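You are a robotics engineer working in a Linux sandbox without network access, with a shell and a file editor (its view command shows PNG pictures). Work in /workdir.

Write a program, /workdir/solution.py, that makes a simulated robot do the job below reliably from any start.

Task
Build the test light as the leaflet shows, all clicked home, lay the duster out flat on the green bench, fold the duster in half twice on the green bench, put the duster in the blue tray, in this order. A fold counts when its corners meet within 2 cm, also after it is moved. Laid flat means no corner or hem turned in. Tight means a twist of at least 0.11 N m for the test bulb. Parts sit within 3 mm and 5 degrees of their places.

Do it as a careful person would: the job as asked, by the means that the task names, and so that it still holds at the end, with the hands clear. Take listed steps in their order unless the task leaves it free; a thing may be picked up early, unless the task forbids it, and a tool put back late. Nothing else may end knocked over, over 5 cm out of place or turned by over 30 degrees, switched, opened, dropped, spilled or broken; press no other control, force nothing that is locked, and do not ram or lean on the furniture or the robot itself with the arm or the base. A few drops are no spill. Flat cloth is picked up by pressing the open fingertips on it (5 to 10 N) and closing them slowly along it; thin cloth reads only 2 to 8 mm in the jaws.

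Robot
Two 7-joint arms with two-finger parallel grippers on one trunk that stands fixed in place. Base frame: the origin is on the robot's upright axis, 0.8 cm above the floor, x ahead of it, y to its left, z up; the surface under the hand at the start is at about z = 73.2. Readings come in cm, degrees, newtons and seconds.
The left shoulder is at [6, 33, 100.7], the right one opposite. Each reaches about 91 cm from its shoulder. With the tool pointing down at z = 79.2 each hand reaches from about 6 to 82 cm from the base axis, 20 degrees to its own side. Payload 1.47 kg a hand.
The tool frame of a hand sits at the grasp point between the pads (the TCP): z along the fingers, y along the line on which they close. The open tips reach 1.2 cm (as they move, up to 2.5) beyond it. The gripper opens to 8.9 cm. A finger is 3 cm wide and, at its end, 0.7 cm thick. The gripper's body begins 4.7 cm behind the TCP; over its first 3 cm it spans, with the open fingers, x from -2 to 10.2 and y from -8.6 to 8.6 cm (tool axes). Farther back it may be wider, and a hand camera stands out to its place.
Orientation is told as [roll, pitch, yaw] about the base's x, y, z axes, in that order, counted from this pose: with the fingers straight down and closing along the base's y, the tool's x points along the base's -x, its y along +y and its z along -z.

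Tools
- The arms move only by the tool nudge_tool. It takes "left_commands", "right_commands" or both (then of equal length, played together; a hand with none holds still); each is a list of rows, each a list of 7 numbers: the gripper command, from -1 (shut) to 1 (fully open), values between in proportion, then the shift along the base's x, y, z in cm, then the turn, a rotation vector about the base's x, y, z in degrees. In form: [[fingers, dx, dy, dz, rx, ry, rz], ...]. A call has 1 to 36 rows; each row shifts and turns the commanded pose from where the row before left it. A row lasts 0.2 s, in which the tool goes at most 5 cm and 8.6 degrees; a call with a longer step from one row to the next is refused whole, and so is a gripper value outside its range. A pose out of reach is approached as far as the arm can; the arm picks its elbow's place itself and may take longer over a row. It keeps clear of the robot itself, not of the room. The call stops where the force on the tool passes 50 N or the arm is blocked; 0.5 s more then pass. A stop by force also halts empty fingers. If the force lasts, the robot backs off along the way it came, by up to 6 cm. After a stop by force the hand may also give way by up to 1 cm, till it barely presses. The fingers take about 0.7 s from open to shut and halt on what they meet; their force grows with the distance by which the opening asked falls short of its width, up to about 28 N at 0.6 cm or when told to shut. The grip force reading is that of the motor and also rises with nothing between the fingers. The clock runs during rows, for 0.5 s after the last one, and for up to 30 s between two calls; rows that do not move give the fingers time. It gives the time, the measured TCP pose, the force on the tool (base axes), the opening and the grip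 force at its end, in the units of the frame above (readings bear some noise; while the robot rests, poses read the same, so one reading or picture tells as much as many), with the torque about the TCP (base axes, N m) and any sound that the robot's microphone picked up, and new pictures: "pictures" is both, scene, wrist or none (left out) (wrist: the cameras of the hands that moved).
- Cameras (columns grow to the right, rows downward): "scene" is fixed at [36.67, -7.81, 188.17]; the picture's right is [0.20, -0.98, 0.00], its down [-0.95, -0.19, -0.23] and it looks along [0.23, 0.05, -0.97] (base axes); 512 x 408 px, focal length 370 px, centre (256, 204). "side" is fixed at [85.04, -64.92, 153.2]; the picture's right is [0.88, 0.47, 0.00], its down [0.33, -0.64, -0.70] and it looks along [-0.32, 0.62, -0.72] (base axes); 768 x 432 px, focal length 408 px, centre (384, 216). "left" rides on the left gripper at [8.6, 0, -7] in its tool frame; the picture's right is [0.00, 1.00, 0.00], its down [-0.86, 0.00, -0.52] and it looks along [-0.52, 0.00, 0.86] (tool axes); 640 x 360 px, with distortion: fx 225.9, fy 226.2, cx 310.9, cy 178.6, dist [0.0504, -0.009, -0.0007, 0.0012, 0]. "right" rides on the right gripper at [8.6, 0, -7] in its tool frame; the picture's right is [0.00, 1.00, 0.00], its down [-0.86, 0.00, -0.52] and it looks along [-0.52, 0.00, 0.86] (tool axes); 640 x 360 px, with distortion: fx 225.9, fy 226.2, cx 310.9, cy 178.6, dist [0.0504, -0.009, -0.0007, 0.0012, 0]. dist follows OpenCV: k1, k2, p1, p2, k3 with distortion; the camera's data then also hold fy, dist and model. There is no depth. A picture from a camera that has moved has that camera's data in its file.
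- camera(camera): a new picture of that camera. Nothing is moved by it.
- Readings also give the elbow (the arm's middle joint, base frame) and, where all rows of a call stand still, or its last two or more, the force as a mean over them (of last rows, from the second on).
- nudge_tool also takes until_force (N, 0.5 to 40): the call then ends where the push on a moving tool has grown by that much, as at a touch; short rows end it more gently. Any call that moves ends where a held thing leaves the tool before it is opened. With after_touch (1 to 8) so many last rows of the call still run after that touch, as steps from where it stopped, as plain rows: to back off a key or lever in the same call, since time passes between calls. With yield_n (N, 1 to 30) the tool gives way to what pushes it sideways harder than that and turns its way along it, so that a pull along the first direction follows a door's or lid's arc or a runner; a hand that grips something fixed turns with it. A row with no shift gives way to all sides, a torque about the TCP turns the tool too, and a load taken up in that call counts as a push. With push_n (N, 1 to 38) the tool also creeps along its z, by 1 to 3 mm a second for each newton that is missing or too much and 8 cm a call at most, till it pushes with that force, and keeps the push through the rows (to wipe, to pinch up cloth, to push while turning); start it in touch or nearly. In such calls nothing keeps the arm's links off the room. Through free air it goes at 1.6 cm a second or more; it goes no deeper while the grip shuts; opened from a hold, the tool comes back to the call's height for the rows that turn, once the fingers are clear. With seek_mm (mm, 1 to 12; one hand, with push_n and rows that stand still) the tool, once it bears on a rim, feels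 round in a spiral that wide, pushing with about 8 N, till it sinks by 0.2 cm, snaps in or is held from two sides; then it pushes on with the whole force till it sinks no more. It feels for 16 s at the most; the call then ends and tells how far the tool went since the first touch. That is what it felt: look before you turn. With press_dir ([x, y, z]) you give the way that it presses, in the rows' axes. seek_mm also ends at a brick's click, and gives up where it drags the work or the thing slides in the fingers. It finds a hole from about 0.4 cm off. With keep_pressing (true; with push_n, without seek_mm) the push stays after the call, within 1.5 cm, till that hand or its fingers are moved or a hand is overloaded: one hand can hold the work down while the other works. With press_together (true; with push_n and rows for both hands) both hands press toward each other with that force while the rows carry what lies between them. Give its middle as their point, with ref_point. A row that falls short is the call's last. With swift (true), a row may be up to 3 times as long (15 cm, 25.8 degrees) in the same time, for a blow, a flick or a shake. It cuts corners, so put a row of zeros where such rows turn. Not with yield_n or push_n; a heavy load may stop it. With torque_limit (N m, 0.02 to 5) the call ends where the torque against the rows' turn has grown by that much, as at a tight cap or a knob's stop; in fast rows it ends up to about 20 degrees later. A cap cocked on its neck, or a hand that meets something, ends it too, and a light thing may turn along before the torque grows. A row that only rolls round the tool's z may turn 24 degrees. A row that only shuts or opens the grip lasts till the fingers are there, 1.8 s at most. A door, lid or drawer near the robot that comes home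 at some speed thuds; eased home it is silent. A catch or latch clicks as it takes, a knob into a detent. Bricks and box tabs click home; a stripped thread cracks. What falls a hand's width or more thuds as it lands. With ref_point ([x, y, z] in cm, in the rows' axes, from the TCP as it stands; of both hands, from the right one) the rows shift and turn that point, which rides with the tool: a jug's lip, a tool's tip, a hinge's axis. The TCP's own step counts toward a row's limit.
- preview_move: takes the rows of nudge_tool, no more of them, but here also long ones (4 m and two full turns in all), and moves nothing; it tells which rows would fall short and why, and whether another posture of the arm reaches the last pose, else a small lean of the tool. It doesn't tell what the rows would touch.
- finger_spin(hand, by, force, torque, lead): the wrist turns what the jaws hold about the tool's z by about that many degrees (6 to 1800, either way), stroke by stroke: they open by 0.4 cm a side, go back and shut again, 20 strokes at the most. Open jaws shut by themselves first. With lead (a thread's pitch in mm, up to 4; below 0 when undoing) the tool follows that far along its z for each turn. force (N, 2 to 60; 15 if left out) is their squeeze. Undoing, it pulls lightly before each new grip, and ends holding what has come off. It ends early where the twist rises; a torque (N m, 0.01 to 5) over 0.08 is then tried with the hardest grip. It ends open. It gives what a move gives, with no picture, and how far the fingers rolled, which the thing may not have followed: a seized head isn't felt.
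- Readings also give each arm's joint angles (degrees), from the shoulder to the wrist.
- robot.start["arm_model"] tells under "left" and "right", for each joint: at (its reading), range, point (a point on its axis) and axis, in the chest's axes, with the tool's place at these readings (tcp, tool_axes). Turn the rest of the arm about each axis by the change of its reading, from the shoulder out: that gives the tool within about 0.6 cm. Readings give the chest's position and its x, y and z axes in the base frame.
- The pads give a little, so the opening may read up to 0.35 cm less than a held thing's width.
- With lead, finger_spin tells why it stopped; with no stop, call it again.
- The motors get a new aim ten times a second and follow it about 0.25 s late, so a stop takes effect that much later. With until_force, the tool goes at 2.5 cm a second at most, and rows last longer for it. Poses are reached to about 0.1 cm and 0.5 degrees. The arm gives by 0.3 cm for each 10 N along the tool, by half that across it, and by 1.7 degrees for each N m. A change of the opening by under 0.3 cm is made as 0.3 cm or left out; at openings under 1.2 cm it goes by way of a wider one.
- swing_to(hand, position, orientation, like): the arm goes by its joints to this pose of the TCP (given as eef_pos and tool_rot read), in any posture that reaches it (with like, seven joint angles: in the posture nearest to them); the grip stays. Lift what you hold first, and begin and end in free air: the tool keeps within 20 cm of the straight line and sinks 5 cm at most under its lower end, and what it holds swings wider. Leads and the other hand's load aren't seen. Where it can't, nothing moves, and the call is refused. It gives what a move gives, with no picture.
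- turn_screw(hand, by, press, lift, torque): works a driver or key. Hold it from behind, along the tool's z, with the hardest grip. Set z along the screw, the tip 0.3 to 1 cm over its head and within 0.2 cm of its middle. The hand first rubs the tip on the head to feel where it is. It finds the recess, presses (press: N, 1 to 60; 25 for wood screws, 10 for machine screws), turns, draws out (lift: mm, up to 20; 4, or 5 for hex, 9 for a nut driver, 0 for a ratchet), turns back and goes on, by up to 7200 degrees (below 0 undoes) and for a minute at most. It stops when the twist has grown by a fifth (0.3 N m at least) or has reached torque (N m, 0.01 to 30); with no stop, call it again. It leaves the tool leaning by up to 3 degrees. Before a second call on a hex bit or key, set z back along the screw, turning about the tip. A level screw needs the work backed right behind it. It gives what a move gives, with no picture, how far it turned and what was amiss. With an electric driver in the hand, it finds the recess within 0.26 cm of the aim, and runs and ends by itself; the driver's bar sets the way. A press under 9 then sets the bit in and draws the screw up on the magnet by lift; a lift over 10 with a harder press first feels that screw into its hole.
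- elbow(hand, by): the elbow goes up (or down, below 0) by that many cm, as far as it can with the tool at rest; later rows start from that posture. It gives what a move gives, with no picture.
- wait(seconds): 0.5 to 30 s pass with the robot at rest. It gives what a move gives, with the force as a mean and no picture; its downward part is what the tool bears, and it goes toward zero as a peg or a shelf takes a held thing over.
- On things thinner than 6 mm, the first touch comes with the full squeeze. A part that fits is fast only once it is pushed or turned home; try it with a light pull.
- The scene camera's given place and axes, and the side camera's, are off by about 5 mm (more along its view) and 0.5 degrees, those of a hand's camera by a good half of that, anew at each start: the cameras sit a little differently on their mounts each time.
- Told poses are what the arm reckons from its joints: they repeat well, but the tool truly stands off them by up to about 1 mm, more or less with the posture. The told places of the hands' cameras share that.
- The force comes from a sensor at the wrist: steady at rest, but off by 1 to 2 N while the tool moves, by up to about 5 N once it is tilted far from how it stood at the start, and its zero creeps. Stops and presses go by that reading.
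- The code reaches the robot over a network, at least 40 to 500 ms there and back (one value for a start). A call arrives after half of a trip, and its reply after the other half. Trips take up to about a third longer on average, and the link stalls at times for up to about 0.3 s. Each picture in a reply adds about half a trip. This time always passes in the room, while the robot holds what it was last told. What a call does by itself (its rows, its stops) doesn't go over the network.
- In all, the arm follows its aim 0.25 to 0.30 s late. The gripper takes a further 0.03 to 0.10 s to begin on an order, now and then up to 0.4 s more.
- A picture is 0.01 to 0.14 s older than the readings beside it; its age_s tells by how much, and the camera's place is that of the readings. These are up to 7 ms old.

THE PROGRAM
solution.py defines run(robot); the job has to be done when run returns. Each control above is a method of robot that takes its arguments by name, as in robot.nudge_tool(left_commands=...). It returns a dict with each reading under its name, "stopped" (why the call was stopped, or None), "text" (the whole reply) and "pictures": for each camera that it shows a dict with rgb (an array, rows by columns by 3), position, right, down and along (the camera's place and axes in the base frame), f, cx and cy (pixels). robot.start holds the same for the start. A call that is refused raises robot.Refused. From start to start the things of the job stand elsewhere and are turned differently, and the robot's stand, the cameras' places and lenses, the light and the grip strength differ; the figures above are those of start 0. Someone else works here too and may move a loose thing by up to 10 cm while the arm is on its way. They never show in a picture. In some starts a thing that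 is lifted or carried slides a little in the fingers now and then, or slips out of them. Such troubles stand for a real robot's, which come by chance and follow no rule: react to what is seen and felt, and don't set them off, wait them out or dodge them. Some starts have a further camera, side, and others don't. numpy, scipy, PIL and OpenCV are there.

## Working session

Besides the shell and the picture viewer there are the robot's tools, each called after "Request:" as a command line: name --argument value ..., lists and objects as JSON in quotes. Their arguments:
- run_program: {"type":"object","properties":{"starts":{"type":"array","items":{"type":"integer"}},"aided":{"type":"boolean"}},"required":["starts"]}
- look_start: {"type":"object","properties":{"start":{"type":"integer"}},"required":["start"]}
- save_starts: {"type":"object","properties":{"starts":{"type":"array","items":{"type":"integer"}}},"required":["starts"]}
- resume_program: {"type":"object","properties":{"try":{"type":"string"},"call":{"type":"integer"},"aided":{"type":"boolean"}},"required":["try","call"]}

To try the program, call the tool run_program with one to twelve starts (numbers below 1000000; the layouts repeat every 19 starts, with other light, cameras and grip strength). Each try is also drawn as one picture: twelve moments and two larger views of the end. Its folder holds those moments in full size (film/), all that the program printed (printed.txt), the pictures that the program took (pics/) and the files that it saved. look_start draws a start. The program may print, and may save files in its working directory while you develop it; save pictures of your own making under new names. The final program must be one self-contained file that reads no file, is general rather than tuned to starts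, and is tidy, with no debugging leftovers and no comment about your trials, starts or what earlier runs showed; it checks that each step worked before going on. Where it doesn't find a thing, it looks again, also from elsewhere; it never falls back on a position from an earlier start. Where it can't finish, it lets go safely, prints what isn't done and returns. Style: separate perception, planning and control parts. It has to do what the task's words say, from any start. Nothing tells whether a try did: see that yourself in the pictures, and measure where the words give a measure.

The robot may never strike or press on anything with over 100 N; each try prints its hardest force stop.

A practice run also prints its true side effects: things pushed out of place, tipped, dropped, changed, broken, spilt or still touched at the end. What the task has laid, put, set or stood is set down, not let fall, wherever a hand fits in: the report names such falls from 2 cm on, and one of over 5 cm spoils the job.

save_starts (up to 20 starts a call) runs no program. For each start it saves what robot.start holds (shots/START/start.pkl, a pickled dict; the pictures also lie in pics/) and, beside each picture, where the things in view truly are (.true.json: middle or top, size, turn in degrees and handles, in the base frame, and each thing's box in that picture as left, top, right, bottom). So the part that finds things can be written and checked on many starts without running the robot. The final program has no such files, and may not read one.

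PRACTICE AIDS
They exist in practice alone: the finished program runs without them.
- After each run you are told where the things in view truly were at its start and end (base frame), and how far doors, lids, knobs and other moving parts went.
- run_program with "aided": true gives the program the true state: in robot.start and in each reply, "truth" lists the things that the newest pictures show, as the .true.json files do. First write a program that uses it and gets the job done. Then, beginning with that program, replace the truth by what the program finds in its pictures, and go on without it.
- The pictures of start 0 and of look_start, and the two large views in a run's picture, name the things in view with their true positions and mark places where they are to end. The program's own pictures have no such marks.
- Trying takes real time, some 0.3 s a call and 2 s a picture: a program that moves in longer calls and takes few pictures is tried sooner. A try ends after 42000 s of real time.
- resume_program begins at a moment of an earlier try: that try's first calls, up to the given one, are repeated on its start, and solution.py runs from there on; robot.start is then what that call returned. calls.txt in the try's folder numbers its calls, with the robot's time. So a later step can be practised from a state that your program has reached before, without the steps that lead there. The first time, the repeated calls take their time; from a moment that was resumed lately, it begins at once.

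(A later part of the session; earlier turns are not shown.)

View /workdir/m.png

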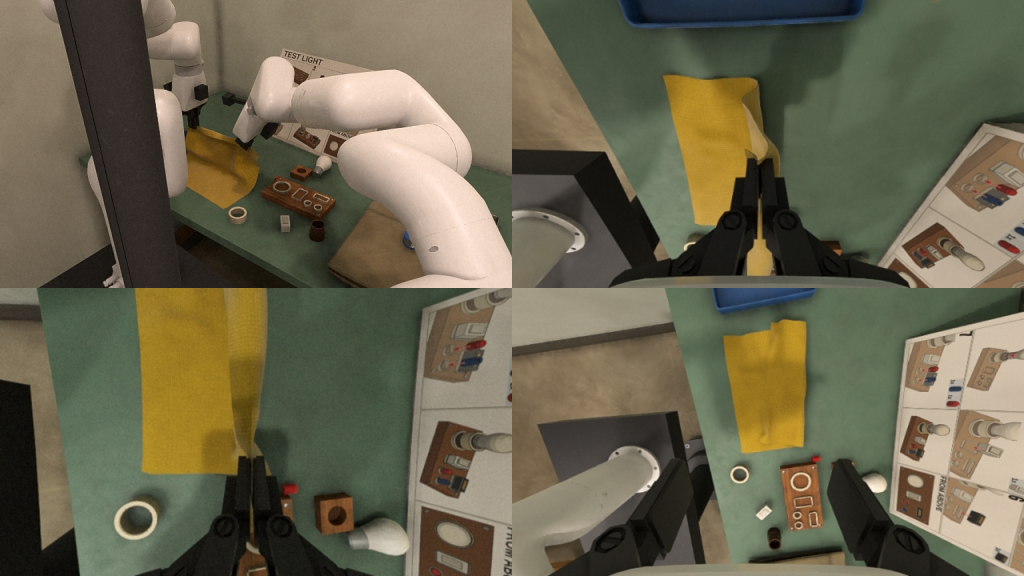

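```bash
cd /workdir && cat dev/ed.py dev/fold0.py dev/shots.py dev/tops.py; cat src/45_space.py src/28_bench.py
```

```text
def sub(f,a,b,n=1):
    f='/workdir/src/'+f if not '/' in f else f
    import glob; f=glob.glob(f+'*')[0]
    s=open(f).read(); assert s.count(a)>=1,(f,a); open(f,'w').write(s.replace(a,b) if n==0 else s.replace(a,b,n))
def block(f,start,end,new):
    """replace from the line holding `start` up to (not including) the text `end` (None: end of file)"""
    import glob; f=glob.glob('/workdir/src/'+f+'*')[0]
    s=open(f).read(); i=s.index(start); j=len(s) if end is None else s.index(end,i+len(start)); open(f,'w').write(s[:i]+new+s[j:])
import sys; sys.path.insert(0,'dev'); from fake import *
def rect(c,a,b,yaw):
    P=grid(c-25,c+25,.125); return Outline(P,np.all(np.abs((P-c)@turn(UP*yaw)[:2,:2])<[a/2,b/2],-1),np.ones(P.shape[:2],bool))
def show(l): return 'NONE' if not l else '%d%s c%.1f'%(bearing(l.along),[int(180.5-tilt_of(p)) for p in l.stations[0]],l.cost)
def setup(k):
    R=Fake(k); C=Workcell(Link(R)); F=true_frame(shot_truth(k))
    for h in C.hands: h.frame=F; h.is_calibrated=True; h.view=lambda:None
    S=C.scene=Scene.__new__(Scene); S.low=np.array([-23,-60.]); S.high=np.array([47,68.]); S.poses={p:TIGHT_BULB if p is BULB else p.seat for p in KIT}; S.tray=pose_of([-3,55.5,0])
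    S.clutter=skin([slab(4.4,4.4,0,4)+[12.3,5.3,0],np.r_[box((24,-20,0),(34,26,7)),box((31,-20,7),(34,26,27))]],.9)
    return C,S
for k in map(int,sys.argv[1:]):
    C,S=setup(k)
    t=time.time(); c=folding_place(S,C.hands); out=[k,'%.0fs'%(time.time()-t),c]; sp=S.space()
    for yaw in (0,8,-8):
        d=rect(c,27.4,27.4,yaw); l1=plan_first_fold(S,sp,C.hands,d.corners()); out+=['|',show(l1)]
        if not l1: continue
        d=rect(l1.stations[-1,:,:2,3].mean(0)+4.7*l1.along,13.6,27.4,yaw); out+=[int(d.middle[0])]; l2=plan_second_fold(S,C.left,d.corners(d.axes(l1.along)[1])); out+=[show(l2)]
        if not l2: continue
        d=rect(l2.stations[-2,:,:2,3].mean(0)-6*l2.along,13.6,13.6,yaw); out+=[show(plan_stow(S,C.left,d,[l1.along,l2.along]))]
    print(*out,flush=True)
import sys,glob,cv2,numpy as np,os
rows=[]
for a in sys.argv[1:]:
  for r in sorted(glob.glob(f'/workdir/runs/{a}*')):
    fs=sorted(glob.glob(r+'/top*.png')+glob.glob(r+'/shot*.png'),key=os.path.getmtime); i=[j for j,f in enumerate(fs) if 'shot' in f]
    fs=fs[max(i[0]-1,0):] if i else fs[-8:]
    ims=[cv2.imread(f) for f in fs]; ims=[m if len(m)==200 else cv2.resize(m,(200,200),interpolation=cv2.INTER_AREA) for m in ims]
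    if ims: rows.append(np.hstack(ims)[:,:2000])
w=max(r.shape[1] for r in rows); cv2.imwrite('/workdir/m.png',np.vstack([np.pad(r,((0,0),(0,w-r.shape[1]),(0,0))) for r in rows]))
import sys,glob,cv2,numpy as np
n=int(sys.argv[1]); rows=[]
for a in sys.argv[2:]:
    r,_,s=a.partition(':'); fs=sorted(glob.glob(f'/workdir/runs/{r}/top*.png'))[int(s or 0):][:n]
    ims=[cv2.resize(cv2.imread(f),(200,200),interpolation=cv2.INTER_AREA) for f in fs]; ims+=[np.zeros((200,200,3),np.uint8)]*(n-len(ims)); rows.append(np.hstack(ims))
cv2.imwrite('/workdir/m.png',np.vstack(rows))
class Space:
    """The obstacles on the bench and the wall beside it, and ways for a hand among them."""

    def __init__(self, points, wall):
        self.points, self.wall = points.astype(np.float32), wall
        self.tree = cKDTree(points)

    def clearance(self, poses, opening, load=None):
        """Distance of the gripper and its load (points in the tool frame) from the obstacles, up to 3 cm."""
        boxes = gripper_boxes(opening).astype(np.float32)
        middles, halves = boxes.mean(1)[:, None], np.diff(boxes, axis=1) / 2
        bulk = np.concatenate([box(*corners) * [1, side, 1] for corners in boxes[2:] for side in (1, -1)])
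        gaps = []
        for pose in poses:
            outline = apply(pose, bulk)
            gap = min(3.0, 3 * outline[:, 2].min(), self.wall - 1 - outline[:, 1].max())
            local = (self.points - pose[:3, 3].astype(np.float32)) @ pose[:3, :3].astype(np.float32)
            local[:, 1] = np.abs(local[:, 1])
            local = local[(local[:, 2] < 5.5) & (local[:, 1] < 11.5) & (np.abs(local[:, 0] - 3) < 12)]
            beyond = np.abs(local - middles) - halves
            gap = (length(np.maximum(beyond, 0)) + np.minimum(beyond.max(-1), 0)).min(initial=gap)
            if load is not None:
                carried = apply(pose, load)
                gap = min(gap, carried[:, 2].min(), self.tree.query(carried, distance_upper_bound=3)[0].min())
            gaps.append(gap)
        return np.array(gaps)

    def elbow_room(self, hand, joints):
        """How far the arm's middle joints keep from the wall."""
        return self.wall - apply(inverse(hand.frame), hand.arm.chain(joints)[1][:, 2:6])[..., 1].max(1)

    def strain(self, hand, poses):
        """A cost for holding each pose: it grows near the arm's limits and is infinite beyond them."""
        joints, reached = hand.arm.solve(hand.frame @ np.asarray(poses))
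        spare = np.minimum(joints - hand.arm.low, hand.arm.high - joints)
        spare[:, 3] = np.minimum(joints[:, 3] - 33, 172 - joints[:, 3])
        cost = np.sum(np.maximum(30 - spare, 0) ** 2, 1) / 300
        return np.where(reached & (spare[:, 3] > 6) & (self.elbow_room(hand, joints) > 12.5), cost, np.inf)

    def best(self, hand, options, costs, opening, margin, roomy=1.0, lowest=np.inf):
        """Index and cost of the cheapest option (a list of poses) that the hand reaches clear of everything."""
        options, costs = np.asarray(options), np.asarray(costs, float)
        order, choice = np.argsort(costs), None
        for first in range(0, len(order), 40):
            batch = order[first:first + 40]
            batch = batch[costs[batch] < lowest]
            if not len(batch):
                break
            strains = self.strain(hand, options[batch].reshape(-1, 4, 4)).reshape(len(batch), -1).max(1)
            for index, cost in zip(batch, costs[batch] + strains):
                if cost < lowest:
                    gap = self.clearance(options[index], opening).min()
                    cost += 3 * max(roomy - gap, 0)
                    if gap >= margin and cost < lowest:
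                        choice, lowest = index, cost
        return choice, lowest

    def passable(self, hand, postures, opening, margin, load=None):
        """Whether the hand keeps clear of the obstacles, and the elbow of the wall, in all the postures."""
        if postures is None:
            return False
        room, poses = self.elbow_room(hand, postures), inverse(hand.frame) @ hand.arm.chain(postures)[0]
        return room.min() > min(12, room[0] - 0.3) and self.clearance(poses, opening, load).min() >= margin

    def ways_up(self, hand, pose, joints, opening, load):
        """Poses in free air that the hand gets to from `pose` in a straight line, each with its usual posture."""
        margin = min(1.0, self.clearance([pose], opening, load)[0] - 0.25)
        inward, ways = at_height(-heading(hand.outward(pose[:3, 3])), 0), []
        for rise in [0] + [level - pose[2, 3] for level in (9, 12, 15, 19, 23, 28) if level > pose[2, 3] + 1]:
            for slant in (0, 0.3, -0.3, 0.8):
                top = shifted(pose, rise * (UP + slant * inward))
                postures = hand.arm.follow(joints, hand.frame @ np.array(hand.way(pose, top, 1.5)))
                if self.passable(hand, postures, opening, margin, load):
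                    ways.append((top, postures[-1]))
                    break
        return [way for way in ways if self.clearance(way[:1], opening, load)[0] > 2]

    def can_swing(self, hand, start, end, load):
        """Whether the way by the joints is clear between two stops, each a pose with its posture."""
        count = int(np.abs(start[1] - end[1]).max() / 7 + length((start[0] - end[0])[:3, 3]) / 3) + 2
        return self.passable(hand, np.linspace(start[1], end[1], count), hand.opening, 2, load)

    def detours(self, hand, goal):
        """Stops in the free air nearer to the shoulder, halfway round to the goal."""
        outwards = np.array([hand.outward(pose[:3, 3]) for pose in (hand.aim, goal)])
        roll = wrap([azimuth_and_lean(pose)[0] for pose in (hand.aim, goal)] - outwards).mean()
        poses = np.array([pose_of(at_height(hand.shoulder[:2] + heading(outward) * reach, 22), attitude(outward + roll))
                          for reach in (48, 40) for outward in (outwards.mean(), *outwards)])
        return [(pose, posture) for pose, posture, reached in zip(poses, *hand.arm.solve(hand.frame @ poses)) if reached]

    def route(self, hand, goal, opening, load, direct):
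        """The stops of the lowest clear way to the goal: straight up to the first, swings to the others, and down."""
        usual, final = hand.arm.solve(hand.frame @ np.array([hand.aim, goal]))[0]
        ups = (self.ways_up(hand, hand.aim, hand.read("joint angles"), hand.opening, load)
               or self.ways_up(hand, hand.aim, usual, hand.opening, load))
        downs = self.ways_up(hand, goal, final, opening, load)
        for stops in sorted(itertools.product(ups, downs), key=lambda stops: sum(pose[2, 3] for pose, _ in stops)):
            if direct and self.can_swing(hand, *stops, load):
                return stops
        for detour in self.detours(hand, goal):
            up, down = (next((end for end in ends if self.can_swing(hand, end, detour, load)), None) for ends in (ups, downs))
            if up and down:
                return up, detour, down
        raise Mishap("there is no clear way for the hand")

    def parking(self, hand):
        """A pose in which the hand is out of the other one's way."""
        poses = np.array([pose_of(at_height(hand.shoulder[:2] + heading(angle) * reach, 25), attitude(angle))
                          for angle in range(-45, 46, 5) for reach in (38, 45)])
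        costs = np.abs(poses[:, 1, 3] - (50 if hand.side == "left" else -42)) / 5 + np.maximum(poses[:, 0, 3] + 12, 0) / 8
        choice, _ = self.best(hand, poses[:, None], costs, FULL_OPENING, 2.5)
        if choice is None:
            raise Mishap("there is no room to park the hand")
        return poses[choice]

    def hides(self, eyes, target):
        """Whether an obstacle stands between each eye and the target."""
        lines = target + unit(eyes - target)[:, None] * np.arange(1.5, 14, 0.5)[:, None]
        return self.tree.query(lines, distance_upper_bound=1)[0].min(1) < 0.9

    def viewpoint(self, hand, points, distance, direction=UP, roll=None):
        """A tool pose from which the camera sees the points, from about that distance and direction."""
        target = np.mean(points, 0)
        outward, camera = hand.outward(target), hand.camera_model()
        unhidden = cv2.erode(camera.unhidden, np.ones((15, 15), np.uint8))
        sights = unit([(x, y, 1) for x in (0, -0.4, 0.4) for y in (-0.2, -0.42, 0.03)]) @ hand.mount[:3, :3].T
        present = wrap(azimuth_and_lean(hand.aim)[0] - outward)
        poses, costs = [], []
        for azimuth in range(-140, 141, 20):
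            side, away = heading(outward + azimuth), heading(outward)
            turning = abs(azimuth - present) / 150 if roll is None else abs(azimuth - roll) / 25
            for lean, sight, far in itertools.product((0 * side, 18 * side, 35 * side, -15 * side, 20 * away, 38 * away),
                                                      sights, (1, 1.25)):
                rotation = attitude(outward + azimuth, lean)
                ray = rotation @ sight
                poses.append(pose_of(target - ray * distance * far - rotation @ hand.mount[:3, 3], rotation))
                costs.append(turning + length(lean) / 70 + 12 * length(ray + unit(direction)) ** 2 + 5 * (far - 1)
                             + abs(sight[1]))
        poses, costs = np.array(poses), np.array(costs)
        seen = camera.sample(unhidden, (np.asarray(points) - poses[:, None, :3, 3]) @ poses[:, :3, :3]).mean(1)
        costs += 3 * self.hides((poses @ hand.mount)[:, :3, 3], target) + 40 * (1 - seen)
        costs[poses[:, 2, 3] < 6] = np.inf
        choice, _ = self.best(hand, poses[:, None], costs, FULL_OPENING, 1.5)
        if choice is None:
            raise Mishap("the hand's camera can't be brought there")
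        return poses[choice]


def bench_extent(views):
    """Low and high corner of the part of the bench top that is seen round the board."""
    places = grid((-45, -60), (70, 110), 0.5)
    green = np.max([view.sample(view.colours["green"], at_height(places, 0)) for view in views], 0) > 0.5
    patches, _ = ndimage.label(ndimage.binary_opening(green, iterations=2))
    top = patches == np.argmax(np.bincount(patches.ravel())[1:]) + 1
    xs, ys = places[top.sum(1) > 16, 0, 0], places[0, top.sum(0) > 16, 1]
    return np.array([xs[0], ys[0]]), np.array([xs[-1], ys[-1]])


def find_clutter(views, known, low, high, ground=("green",)):
    """Points on whatever stands on the bench besides the known pieces: all space through which no ground is seen."""
    places = grid(np.maximum(low + 1.5, -40), np.minimum(high - 1.5, (34, 90)), 0.6)
    heights = np.r_[np.arange(0.3, CLUTTER_HEIGHT, 0.7), np.arange(CLUTTER_HEIGHT + 1, LEAFLET_HEIGHT, 1.5)]
    layers = []
    for view in views:
        clear = view.outside(known, 3)
        layers.append(np.dstack([sum(view.colours[name] for name in ground), view.unhidden * (1 - clear), view.unhidden * clear]))
    solid = np.zeros(places.shape[:2] + heights.shape, bool)
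    for level, height in enumerate(heights):
        seen = np.max([view.sample(layer, at_height(places, height)) for view, layer in zip(views, layers)], 0) > 0.5
        green, explained, unexplained = np.moveaxis(seen, -1, 0)
        below = solid[..., level - 1] if level else ndimage.binary_opening(~green & (unexplained | ~explained))
        solid[..., level] = below & ~green
    tallest = np.minimum(CLUTTER_EDGE_HEIGHT + 0.3 * ndimage.distance_transform_edt(solid[..., 0]), CLUTTER_HEIGHT)
    solid &= heights < (tallest + LEAFLET_SLOPE * np.maximum(places[..., 0] - low[0] - BACK_ROW, 0))[..., None]
    sides, tops = (solid & ~ndimage.binary_erosion(solid, np.ones(shape)) for shape in ((3, 3, 1), (1, 1, 3)))
    tops[::2], tops[:, ::2], tops[..., 0] = False, False, False
    x, y, z = np.nonzero(sides | tops)
    return at_height(places[x, y], heights[z])


class Scene:
    """What is known of the bench: its extent, the parts' poses and everything else that stands on it."""

    def __init__(self, views):
        self.low, self.high = bench_extent(views)
        self.poses, self.fitted, self.tray = {}, [], None
        self.clutter = find_clutter(views, self.pieces(), self.low, self.high)

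    def pieces(self):
        return [BOARD] + RIM_PIECES + [piece for part, pose in self.poses.items() for piece in part.at(pose)]

    def finder(self, part, views):
        others = [(other.colour, piece) for other, pose in self.poses.items() if other is not part for piece in other.at(pose)]
        alike = RIM_PIECES + [piece for colour, piece in others if colour == part.colour]
        return Finder(part, views, alike, [piece for _, piece in others])

    def update(self, views, low, high):
        """Finds the loose parts within the rectangle anew, each at a place of its own, and then the clutter."""
        self.poses = {part: self.poses[part] for part in self.fitted}
        sightings = []
        for part in (part for part in KIT if part not in self.fitted):
            finder = self.finder(part, views)
            poses = finder.search(np.maximum(low, self.low + 1), high)[:3]
            sightings.append([(part, pose, finder.quality(pose) - 0.45) for pose in poses] + [None])

        def worth(choice):
            found = [sighting for sighting in choice if sighting]
            clash = any(length(a.middle(pose_a) - b.middle(pose_b)) < 0.4 * (a.size[:2].min() + b.size[:2].min())
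                        for (a, pose_a, _), (b, pose_b, _) in itertools.combinations(found, 2))
            return -1 if clash else sum(excess * abs(excess) for _, _, excess in found)

        self.poses.update(sighting[:2] for sighting in max(itertools.product(*sightings), key=worth) if sighting)
        self.clutter = find_clutter(views, self.pieces(), self.low, self.high)

    def update_tray(self, views):
        """Finds the tray, the front edge of the bench, and the clutter apart from the duster."""
        outline = Outline.find(views, "blue", TRAY_HEIGHT, (self.low[0], 0), self.high + 3)
        if not outline or abs(outline.area / TRAY_SIDE ** 2 - 1) > 0.2:
            raise Mishap("the tray isn't seen")
        self.low[0] = bench_extent(views)[0][0]
        middle = cv2.minAreaRect(outline.points.astype(np.float32))[0]
        self.tray = pose_of(at_height(middle, 0), turn(UP * outline.yaw))
        self.clutter = find_clutter(views, self.pieces() + [apply(self.tray, TRAY)], self.low, self.high, ("green", "yellow"))

    def space(self, without=(), board=True):
        things = [apply(pose, part.skin) for part, pose in self.poses.items() if part not in without]
        things += [] if self.tray is None else [apply(self.tray, TRAY_SKIN)]
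        return Space(np.concatenate([self.clutter] + things + [BOARD_SKIN] * board), self.high[1] - 0.5)
```

```bash
cd /workdir && for k in 7:143 7:160 7:164 7:167 14:159 14:176 14:180 17:181 17:201 17:205 11:180 11:184; do sed -n "$((${k#*:}-1)),${k#*:}p" runs/073_start${k%:*}/calls.txt | awk '{if(NR==1)a=$2; else printf "%.1f ", $2-a}'; done; echo
python - <<'E'
import sys; sys.path.insert(0,'dev'); from ed import *
sub('55',"(tips[:, 2:] != PRESS_HEIGHT)","(tips[:, 2:] > 1.5)")
block('55','def plan_second_fold','def folding_place','')
block('55','def plan_stow',None,'''def plan_carry(scene, hand, middle, pinch, along, way, yaws):
    """The easiest way to pinch up the duster and draw it over a wall of the tray, whose rim combs its hems back. Or None.

    The fingers close in the direction `along`, and the hand swivels that to one of the `yaws`.
    `way` lists a run from the tray's middle, a height and a backward lean for each station.
    """
    space, (runs, heights, leans), lays = scene.space(), np.transpose(way), []
    left = heading(bearing(along) + 90)
    for side in (left, -left):
        tips = at_height([pinch, pinch], [PRESS_HEIGHT, heights[0]])
        lift, cost = cloth_poses(space, hand, tips, pinch_attitudes(side), PLEAT_WIDTH)
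        for yaw in yaws if lift is not None else ():
            swivel = wrap(yaw - bearing(along))
            lane = scene.tray[:2, 3] + (pinch - middle) @ left * heading(yaw + 90)
            held = (*azimuth_and_lean(turn(UP * swivel) @ lift[0, :3, :3]), cost + abs(swivel) / 60)
            poses, total = cloth_poses(space, hand, at_height(lane + np.outer(runs, heading(yaw)), heights), [held],
                                       PLEAT_WIDTH, np.outer(leans, -heading(yaw)))
            if poses is not None:
                lays.append(Lay((hand,), np.concatenate([lift, poses])[:, None], heading(yaw), PLEAT_WIDTH, total))
    return easiest(lays)


def plan_second_fold(scene, hand, duster, folds):
    """One hand lifts the strip by its middle until both halves hang, and lays them down together beside the tray."""
    yaws, hang = bearing(scene.tray[:3, 0]) + np.arange(0, 360, 90), (DUSTER_SIDE - PLEAT_WIDTH) / 2
    yaw = yaws[np.argmax(heading(yaws) @ (duster.middle - scene.tray[:2, 3]))]
    to_crease, along = duster.axes(folds[0])
    along = along * np.sign(along @ heading(yaw))
    middle = duster.corners().mean((0, 1))
    way = [(5, hang + 5.2, 0), (5, hang + 2.2, 0), (9.5, hang + 1.5, 0), (13.5, hang - 0.2, 0), (17, 7.3, 8),
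           (20.5, 3.5, 21), (24, 1.2, 30), (27.5, 6, 20)]
    return plan_carry(scene, hand, middle, middle - F2[0] * to_crease - F2[1] * along, along, way, [yaw])


def plan_stow(scene, hand, duster, folds):
    """One hand lifts the folded duster beside its first crease, and lays it in the tray with its hems trailing."""
    along, to_crease = (duster.axes(fold)[0] for fold in folds)
    way = [(-13.5, 11.5, 0), (-13.5, 8, 0), (-10, 7.2, 0), (-7, 5.8, 0), (-4, 4.2, 0), (-1, 2.6, 0), (3, 1, 0)]
    return plan_carry(scene, hand, duster.middle, duster.middle + ST[0] * along - ST[1] * to_crease, along, way,
                      bearing(scene.tray[:3, 0]) + np.arange(0, 360, 90))


F2, ST = [1.2, 0.65, 8], [2.2, 1.5, 12]


''')
sub('10','TUG_OPENING = 1.5\n','TUG_OPENING, PLEAT_WIDTH = 1.5, 6.5\n')
block('80','    def fold_second','    def pinch','''    def fold_second(self, duster):
        lay = plan_second_fold(self.scene, self.hand, duster, self.folds)
        if not lay:
            raise Failure("there is no room for the second fold")
        team = self.pinch(duster, lay, F2[2], (0.1, 0.62))
        team.move(*lay.stations[1:-1], step=2.2)
        self.folds.append(lay.along)
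        self.last_seen = lay.stations[-2, 0, :2, 3] - 6 * lay.along
        team.fingers(1.3, 2.2, 3, 3, 3, 3, shift=at_height(0.5 * lay.along, 0.3))
        team.move(lay.stations[-1], opening=3)

    def draw_along(self, team, stations):
        """Lifts the duster and lays it down. It is swung along briskly as it lands, so that its lower end trails."""
        team.move(*stations[:3], step=2.5)
        team.move(*stations[3:5], step=4.99)
        team.move(*stations[5:], step=1.8)

    def stow(self, duster):
        lay = plan_stow(self.scene, self.hand, duster, self.folds)
        if not lay:
            raise Failure("the tray is out of reach")
        team = self.pinch(duster, lay, ST[2], (0.4, 0.8))
        team.move(*lay.stations[1:], step=2.2)
        self.last_seen = self.scene.tray[:2, 3]
        team.fingers(0, 0, *np.linspace(1.3, lay.width, 6), push=6)
        team.move([raised(self.hand.pose, 6)], opening=lay.width, step=2)

''')
sub('dev/fold0.py',"plan_second_fold(S,C.left,d.corners(d.axes(l1.along)[1]))","plan_second_fold(S,C.left,d,[l1.along])")
E
./build.sh dev/trace.py dev/x1.py; (python dev/fold0.py 0 1 2 3 4 5 6 7 8 & python dev/fold0.py 9 10 11 12 13 14 15 16 17 18; wait) | sort -n
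```

```text
8.8 4.4 4.1 3.6 13.4 3.8 8.8 4.1 4.2 8.8 4.2 9.3 
0 1s [-3.5  27.25] | 0[0, 0] c0.3 -3 -90[0] c0.0 0[0] c0.0 | 7[0, 0] c0.5 -3 -90[0] c0.1 0[0] c0.1 | -7[0, 0] c0.1 -3 -90[0] c0.1 0[0] c0.1
1 17s [-3.5  27.25] | 0[0, 28] c9.3 -9 -90[0] c0.5 0[0] c0.1 | 7[0, 21] c10.4 -9 -90[0] c0.7 0[0] c0.2 | -7[0, 28] c8.4 -6 -90[0] c0.3 0[0] c0.2
2 0s [-3.5  27.25] | 0[0, 0] c1.0 -3 -90[0] c0.0 0[0] c0.0 | 7[0, 0] c1.8 -3 -90[0] c0.1 0[0] c0.2 | -7[0, 0] c0.6 -3 -90[0] c0.1 0[0] c0.2
3 16s [-3.5  27.25] | 0[0, 0] c3.5 -9 -90[0] c0.0 180[0] c8.2 | 7[0, 0] c4.1 -9 -90[0] c0.1 180[0] c8.0 | -7[0, 0] c3.5 -9 -90[0] c0.1 180[0] c8.0
4 0s [-3.5  27.25] | 180[0, 0] c0.0 -3 -90[0] c0.0 180[0] c2.0 | -172[0, 0] c0.5 -3 -90[0] c0.1 180[0] c2.1 | 172[0, 0] c0.0 -3 -90[0] c0.1 180[0] c2.1
5 1s [-3.5  27.25] | 180[0, 0] c0.4 -3 -90[0] c0.0 180[0] c0.0 | -172[0, 0] c0.7 -3 -90[0] c0.1 180[0] c0.2 | 172[0, 0] c0.2 -3 -90[0] c0.1 180[0] c0.2
6 0s [-3.5  27.25] | 180[0, 0] c0.7 -3 -90[0] c0.0 180[0] c2.0 | 7[0, 0] c1.3 -3 -90[0] c0.1 180[0] c2.9 | 172[0, 0] c0.2 -3 -90[0] c0.1 180[0] c2.1
7 1s [-3.5  27.25] | 180[0, 0] c1.4 0 -90[0] c0.3 0[0] c9.2 | -172[0, 0] c2.1 0 -90[0] c0.4 0[0] c9.1 | 172[0, 0] c0.9 0 -90[0] c0.4 0[0] c9.1
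8 1s [-3.5  27.25] | 0[0, 0] c1.1 -3 -90[0] c0.0 0[0] c0.4 | 7[0, 0] c1.7 -3 -90[0] c0.1 0[0] c0.5 | 172[0, 0] c0.7 -3 -90[0] c0.1 180[0] c0.1
9 1s [-3.5  27.25] | 0[0, 0] c0.6 -3 -90[0] c0.0 0[0] c0.0 | 7[0, 0] c0.9 -6 -90[0] c0.1 0[0] c0.1 | -7[0, 0] c0.5 -3 -90[0] c0.1 0[0] c0.1
10 0s [-3.5  27.25] | 0[0, 0] c0.0 -3 -90[0] c0.0 0[0] c0.0 | 7[0, 0] c0.4 -3 -90[0] c0.1 0[0] c0.1 | -7[0, 0] c0.0 -3 -90[0] c0.1 0[0] c0.1
11 0s [-3.5  27.25] | 180[0, 0] c0.0 -3 -90[0] c0.0 180[0] c0.0 | 7[0, 0] c0.2 -3 -90[0] c0.1 0[0] c0.1 | 172[0, 0] c0.0 -3 -90[0] c0.1 180[0] c0.1
12 1s [-3.5  27.25] | 180[0, 0] c1.0 -3 -90[0] c0.1 0[0] c8.1 | -172[0, 0] c1.8 0 -90[0] c0.2 0[0] c8.0 | 172[0, 0] c0.5 -3 -90[0] c0.2 0[0] c8.0
13 3s [-3.5  27.25] | 0[0, 0] c1.8 -6 -90[0] c0.0 0[0] c0.0 | 7[0, 0] c2.8 -3 -90[0] c0.1 0[0] c0.1 | -7[0, 0] c1.3 -6 -90[0] c0.1 0[0] c0.1
14 0s [-3.5  27.25] | 180[0, 0] c0.0 -3 -90[0] c0.0 0[0] c3.2 | -172[0, 0] c0.0 -3 -90[0] c0.1 0[0] c3.0 | 172[0, 0] c0.0 -3 -90[0] c0.1 0[0] c3.0
15 1s [-3.5  27.25] | 0[0, 0] c0.5 -3 -90[0] c0.0 0[0] c0.0 | 7[0, 0] c0.8 -6 -90[0] c0.1 0[0] c0.1 | -7[0, 0] c0.4 -3 -90[0] c0.1 0[0] c0.1
16 18s [-3.5  27.25] | 0[21, 0] c9.5 -3 -90[0] c0.6 0[0] c0.4 | NONE | -7[14, 0] c7.1 -6 -90[0] c1.1 0[0] c0.5
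17 1s [-3.5  27.25] | 0[0, 0] c0.2 -3 -90[0] c0.0 180[0] c3.0 | 7[0, 0] c0.4 -3 -90[0] c0.1 180[0] c2.9 | -7[0, 0] c0.0 -3 -90[0] c0.1 180[0] c2.9
18 0s [-3.5  27.25] | 0[0, 0] c0.0 -3 -90[0] c0.0 180[0] c3.1 | 7[0, 0] c0.0 -3 -90[0] c0.1 180[0] c2.9 | -7[0, 0] c0.0 -3 -90[0] c0.1 180[0] c2.9
```

```bash
cd /workdir && sed -n 139,143p runs/073_start14/calls.txt; cat > dev/x1.py <<'E'
LIMIT[0]=1300
def shot(f,tag,z=8):
    L=f.cell.link; F=f.hand.frame; c=np.mean([h.pose[:3,3] for h in f.lay.hands],0)-[0,0,z]; ims=[]
    for cam in ('side','left'):
        try: p=L.robot.camera(camera=cam)['pictures'][cam]; _N[0]+=1
        except L.robot.Refused: _N[0]+=1; ims.append(np.zeros((200,200,3),np.uint8)); continue
        v=View(p,inverse(F)@View.told_pose(p)); n=140 if cam=='side' else 330
        ims.append(cv2.resize(cv2.getRectSubPix(v.rgb[...,::-1].copy(),(n,n),tuple(v.project(c)) if cam=='side' else (311,170)),(200,200),interpolation=cv2.INTER_AREA))
    cv2.imwrite('shot%03d_%s.png'%(_N[0],tag),np.hstack(ims))
class Done(Exception): pass
STOP=9
_l=Folder.look
def look(f):
    d=_l(f); G=gaps(f.hand.frame)
    if len(f.folds)>=STOP or f.folds and not is_folded(d,f.folds): raise Done
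    return d
Folder.look=look
RESUME=None
def vary(k): pass
def run(robot):
    try:
        vary(start_id())
        if robot.start['clock']>1:
            c=load_state(robot,'/workdir/runs/'+RESUME[start_id()]+'.state'); f=Folder.__new__(Folder); f.cell,f.scene,f.hand=c,c.scene,c.left; f.__dict__.update(c.folder)
            f.finish()
        else: c=Workcell(Link(robot)); c.find_bench(); c.use(c.right); Folder(c).finish()
    except Done: pass
    except Exception as e: log('EXC',traceback.format_exc()[-600:])
E
python - <<'E'
import sys; sys.path.insert(0,'dev'); from ed import *
s=open('dev/trace.py').read()
i=s.index("after(Team,'fingers'")
s=s[:i]+'''
ORDER=[np.arange(4)]; TOPS=[None]; CUR=[None]
def rel(f,tag):
    lay=f.lay; c=np.mean([apply(h.pose,[0,0,2.45]) for h in lay.hands],0); C=corners(f.hand.frame)[ORDER[0]]; a=unit(f.hand.pose[:2,1])*f.sgn if len(lay.hands)==1 else lay.along
    log(' ',tag,'#%d'%_N[0],'al',*((C-c)[:,:2]@a).round(1),'ac',*((C-c)[:,:2]@[-a[1],a[0]]).round(1),'z',*C[:,2].round(1))
_p=Folder.pinch
def pinch(f,d,lay,*a):
    f.lay=lay; CUR[0]=f; f.sgn=np.sign(lay.stations[-1,0,:2,1]@lay.along); C=corners(f.hand.frame)[:,:2]
    log(' lay',lay.along.round(1),[(int(azimuth_and_lean(p)[0]),int(180.5-tilt_of(p))) for p in lay.stations[0]],'c%.1f'%lay.cost)
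    if not f.folds: ORDER[0]=np.arange(4); f.tops=np.argsort(C@lay.along)[:2]
    elif len(f.folds)==1 and hasattr(f,'tops'):
        lead=(C-C.mean(0))@lay.along>0; top=np.isin(range(4),f.tops); f.order=np.argsort(np.where(lead,1-top,2+top)); log(' order',f.order)
    if f.folds: ORDER[0]=getattr(f,'order',np.arange(4))
    t=_p(f,d,lay,*a); return t
Folder.pinch=pinch
_f=Team.fingers
def fingers(t,*a,**k):
    f=CUR[0]; shut=f and 'push' in k and a[-1]==0 and len(a)>5
    if shut and f.folds: rel(f,'before')
    elif f and t.hands[0].asked==0 and a[-1]>0 and a[0]==0 or f and len(a) in (4,6) and a[0]==1.3 and 'push' not in k: rel(f,'down')
    x=_f(t,*a,**k)
    if shut: rel(f,'pinch%s'%[h.opening for h in t.hands])
    return x
Team.fingers=fingers
def hemlog(f,x,t,e,a):
    C=corners(f.hand.frame)[:,:2]; rel(f,'laid'); log('  hem off',(x-e).round(1).tolist(),'err',[(p-C[np.argmin(length(C-p))]).round(1).tolist() for p in x])
after(Folder,'find_hem',hemlog)
after(Link,'call',lambda L,r,n,**k:n=='nudge_tool' and 'short' in r['text'] and log('   #%d'%_N[0],'SHORT',extra(r)[:300]))
'''
s=s.replace("dict(folds=f.folds,tugs=f.tugs,place=f.place,last_seen=f.last_seen)","{k:v for k,v in f.__dict__.items() if k not in('cell','scene','hand','lay')}")
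s=s.replace("((C[:,:2]-d.middle)@A.T).round(1).tolist())","(A@(C[getattr(f,'order',range(4)) if n>1 else range(4),:2]-d.middle).T).round(1).tolist())")
open('dev/trace.py','w').write(s)
E
cat > dev/v.py <<'E'
def vary(k): F2[1]=(0.55,0.8)[k//19%2]
E
./build.sh dev/trace.py dev/x1.py dev/v.py
```

```text
139 261.8 s camera
140 264.8 s nudge_tool
141 267.3 s nudge_tool
142 268.8 s nudge_tool
143 270.6 s nudge_tool
```

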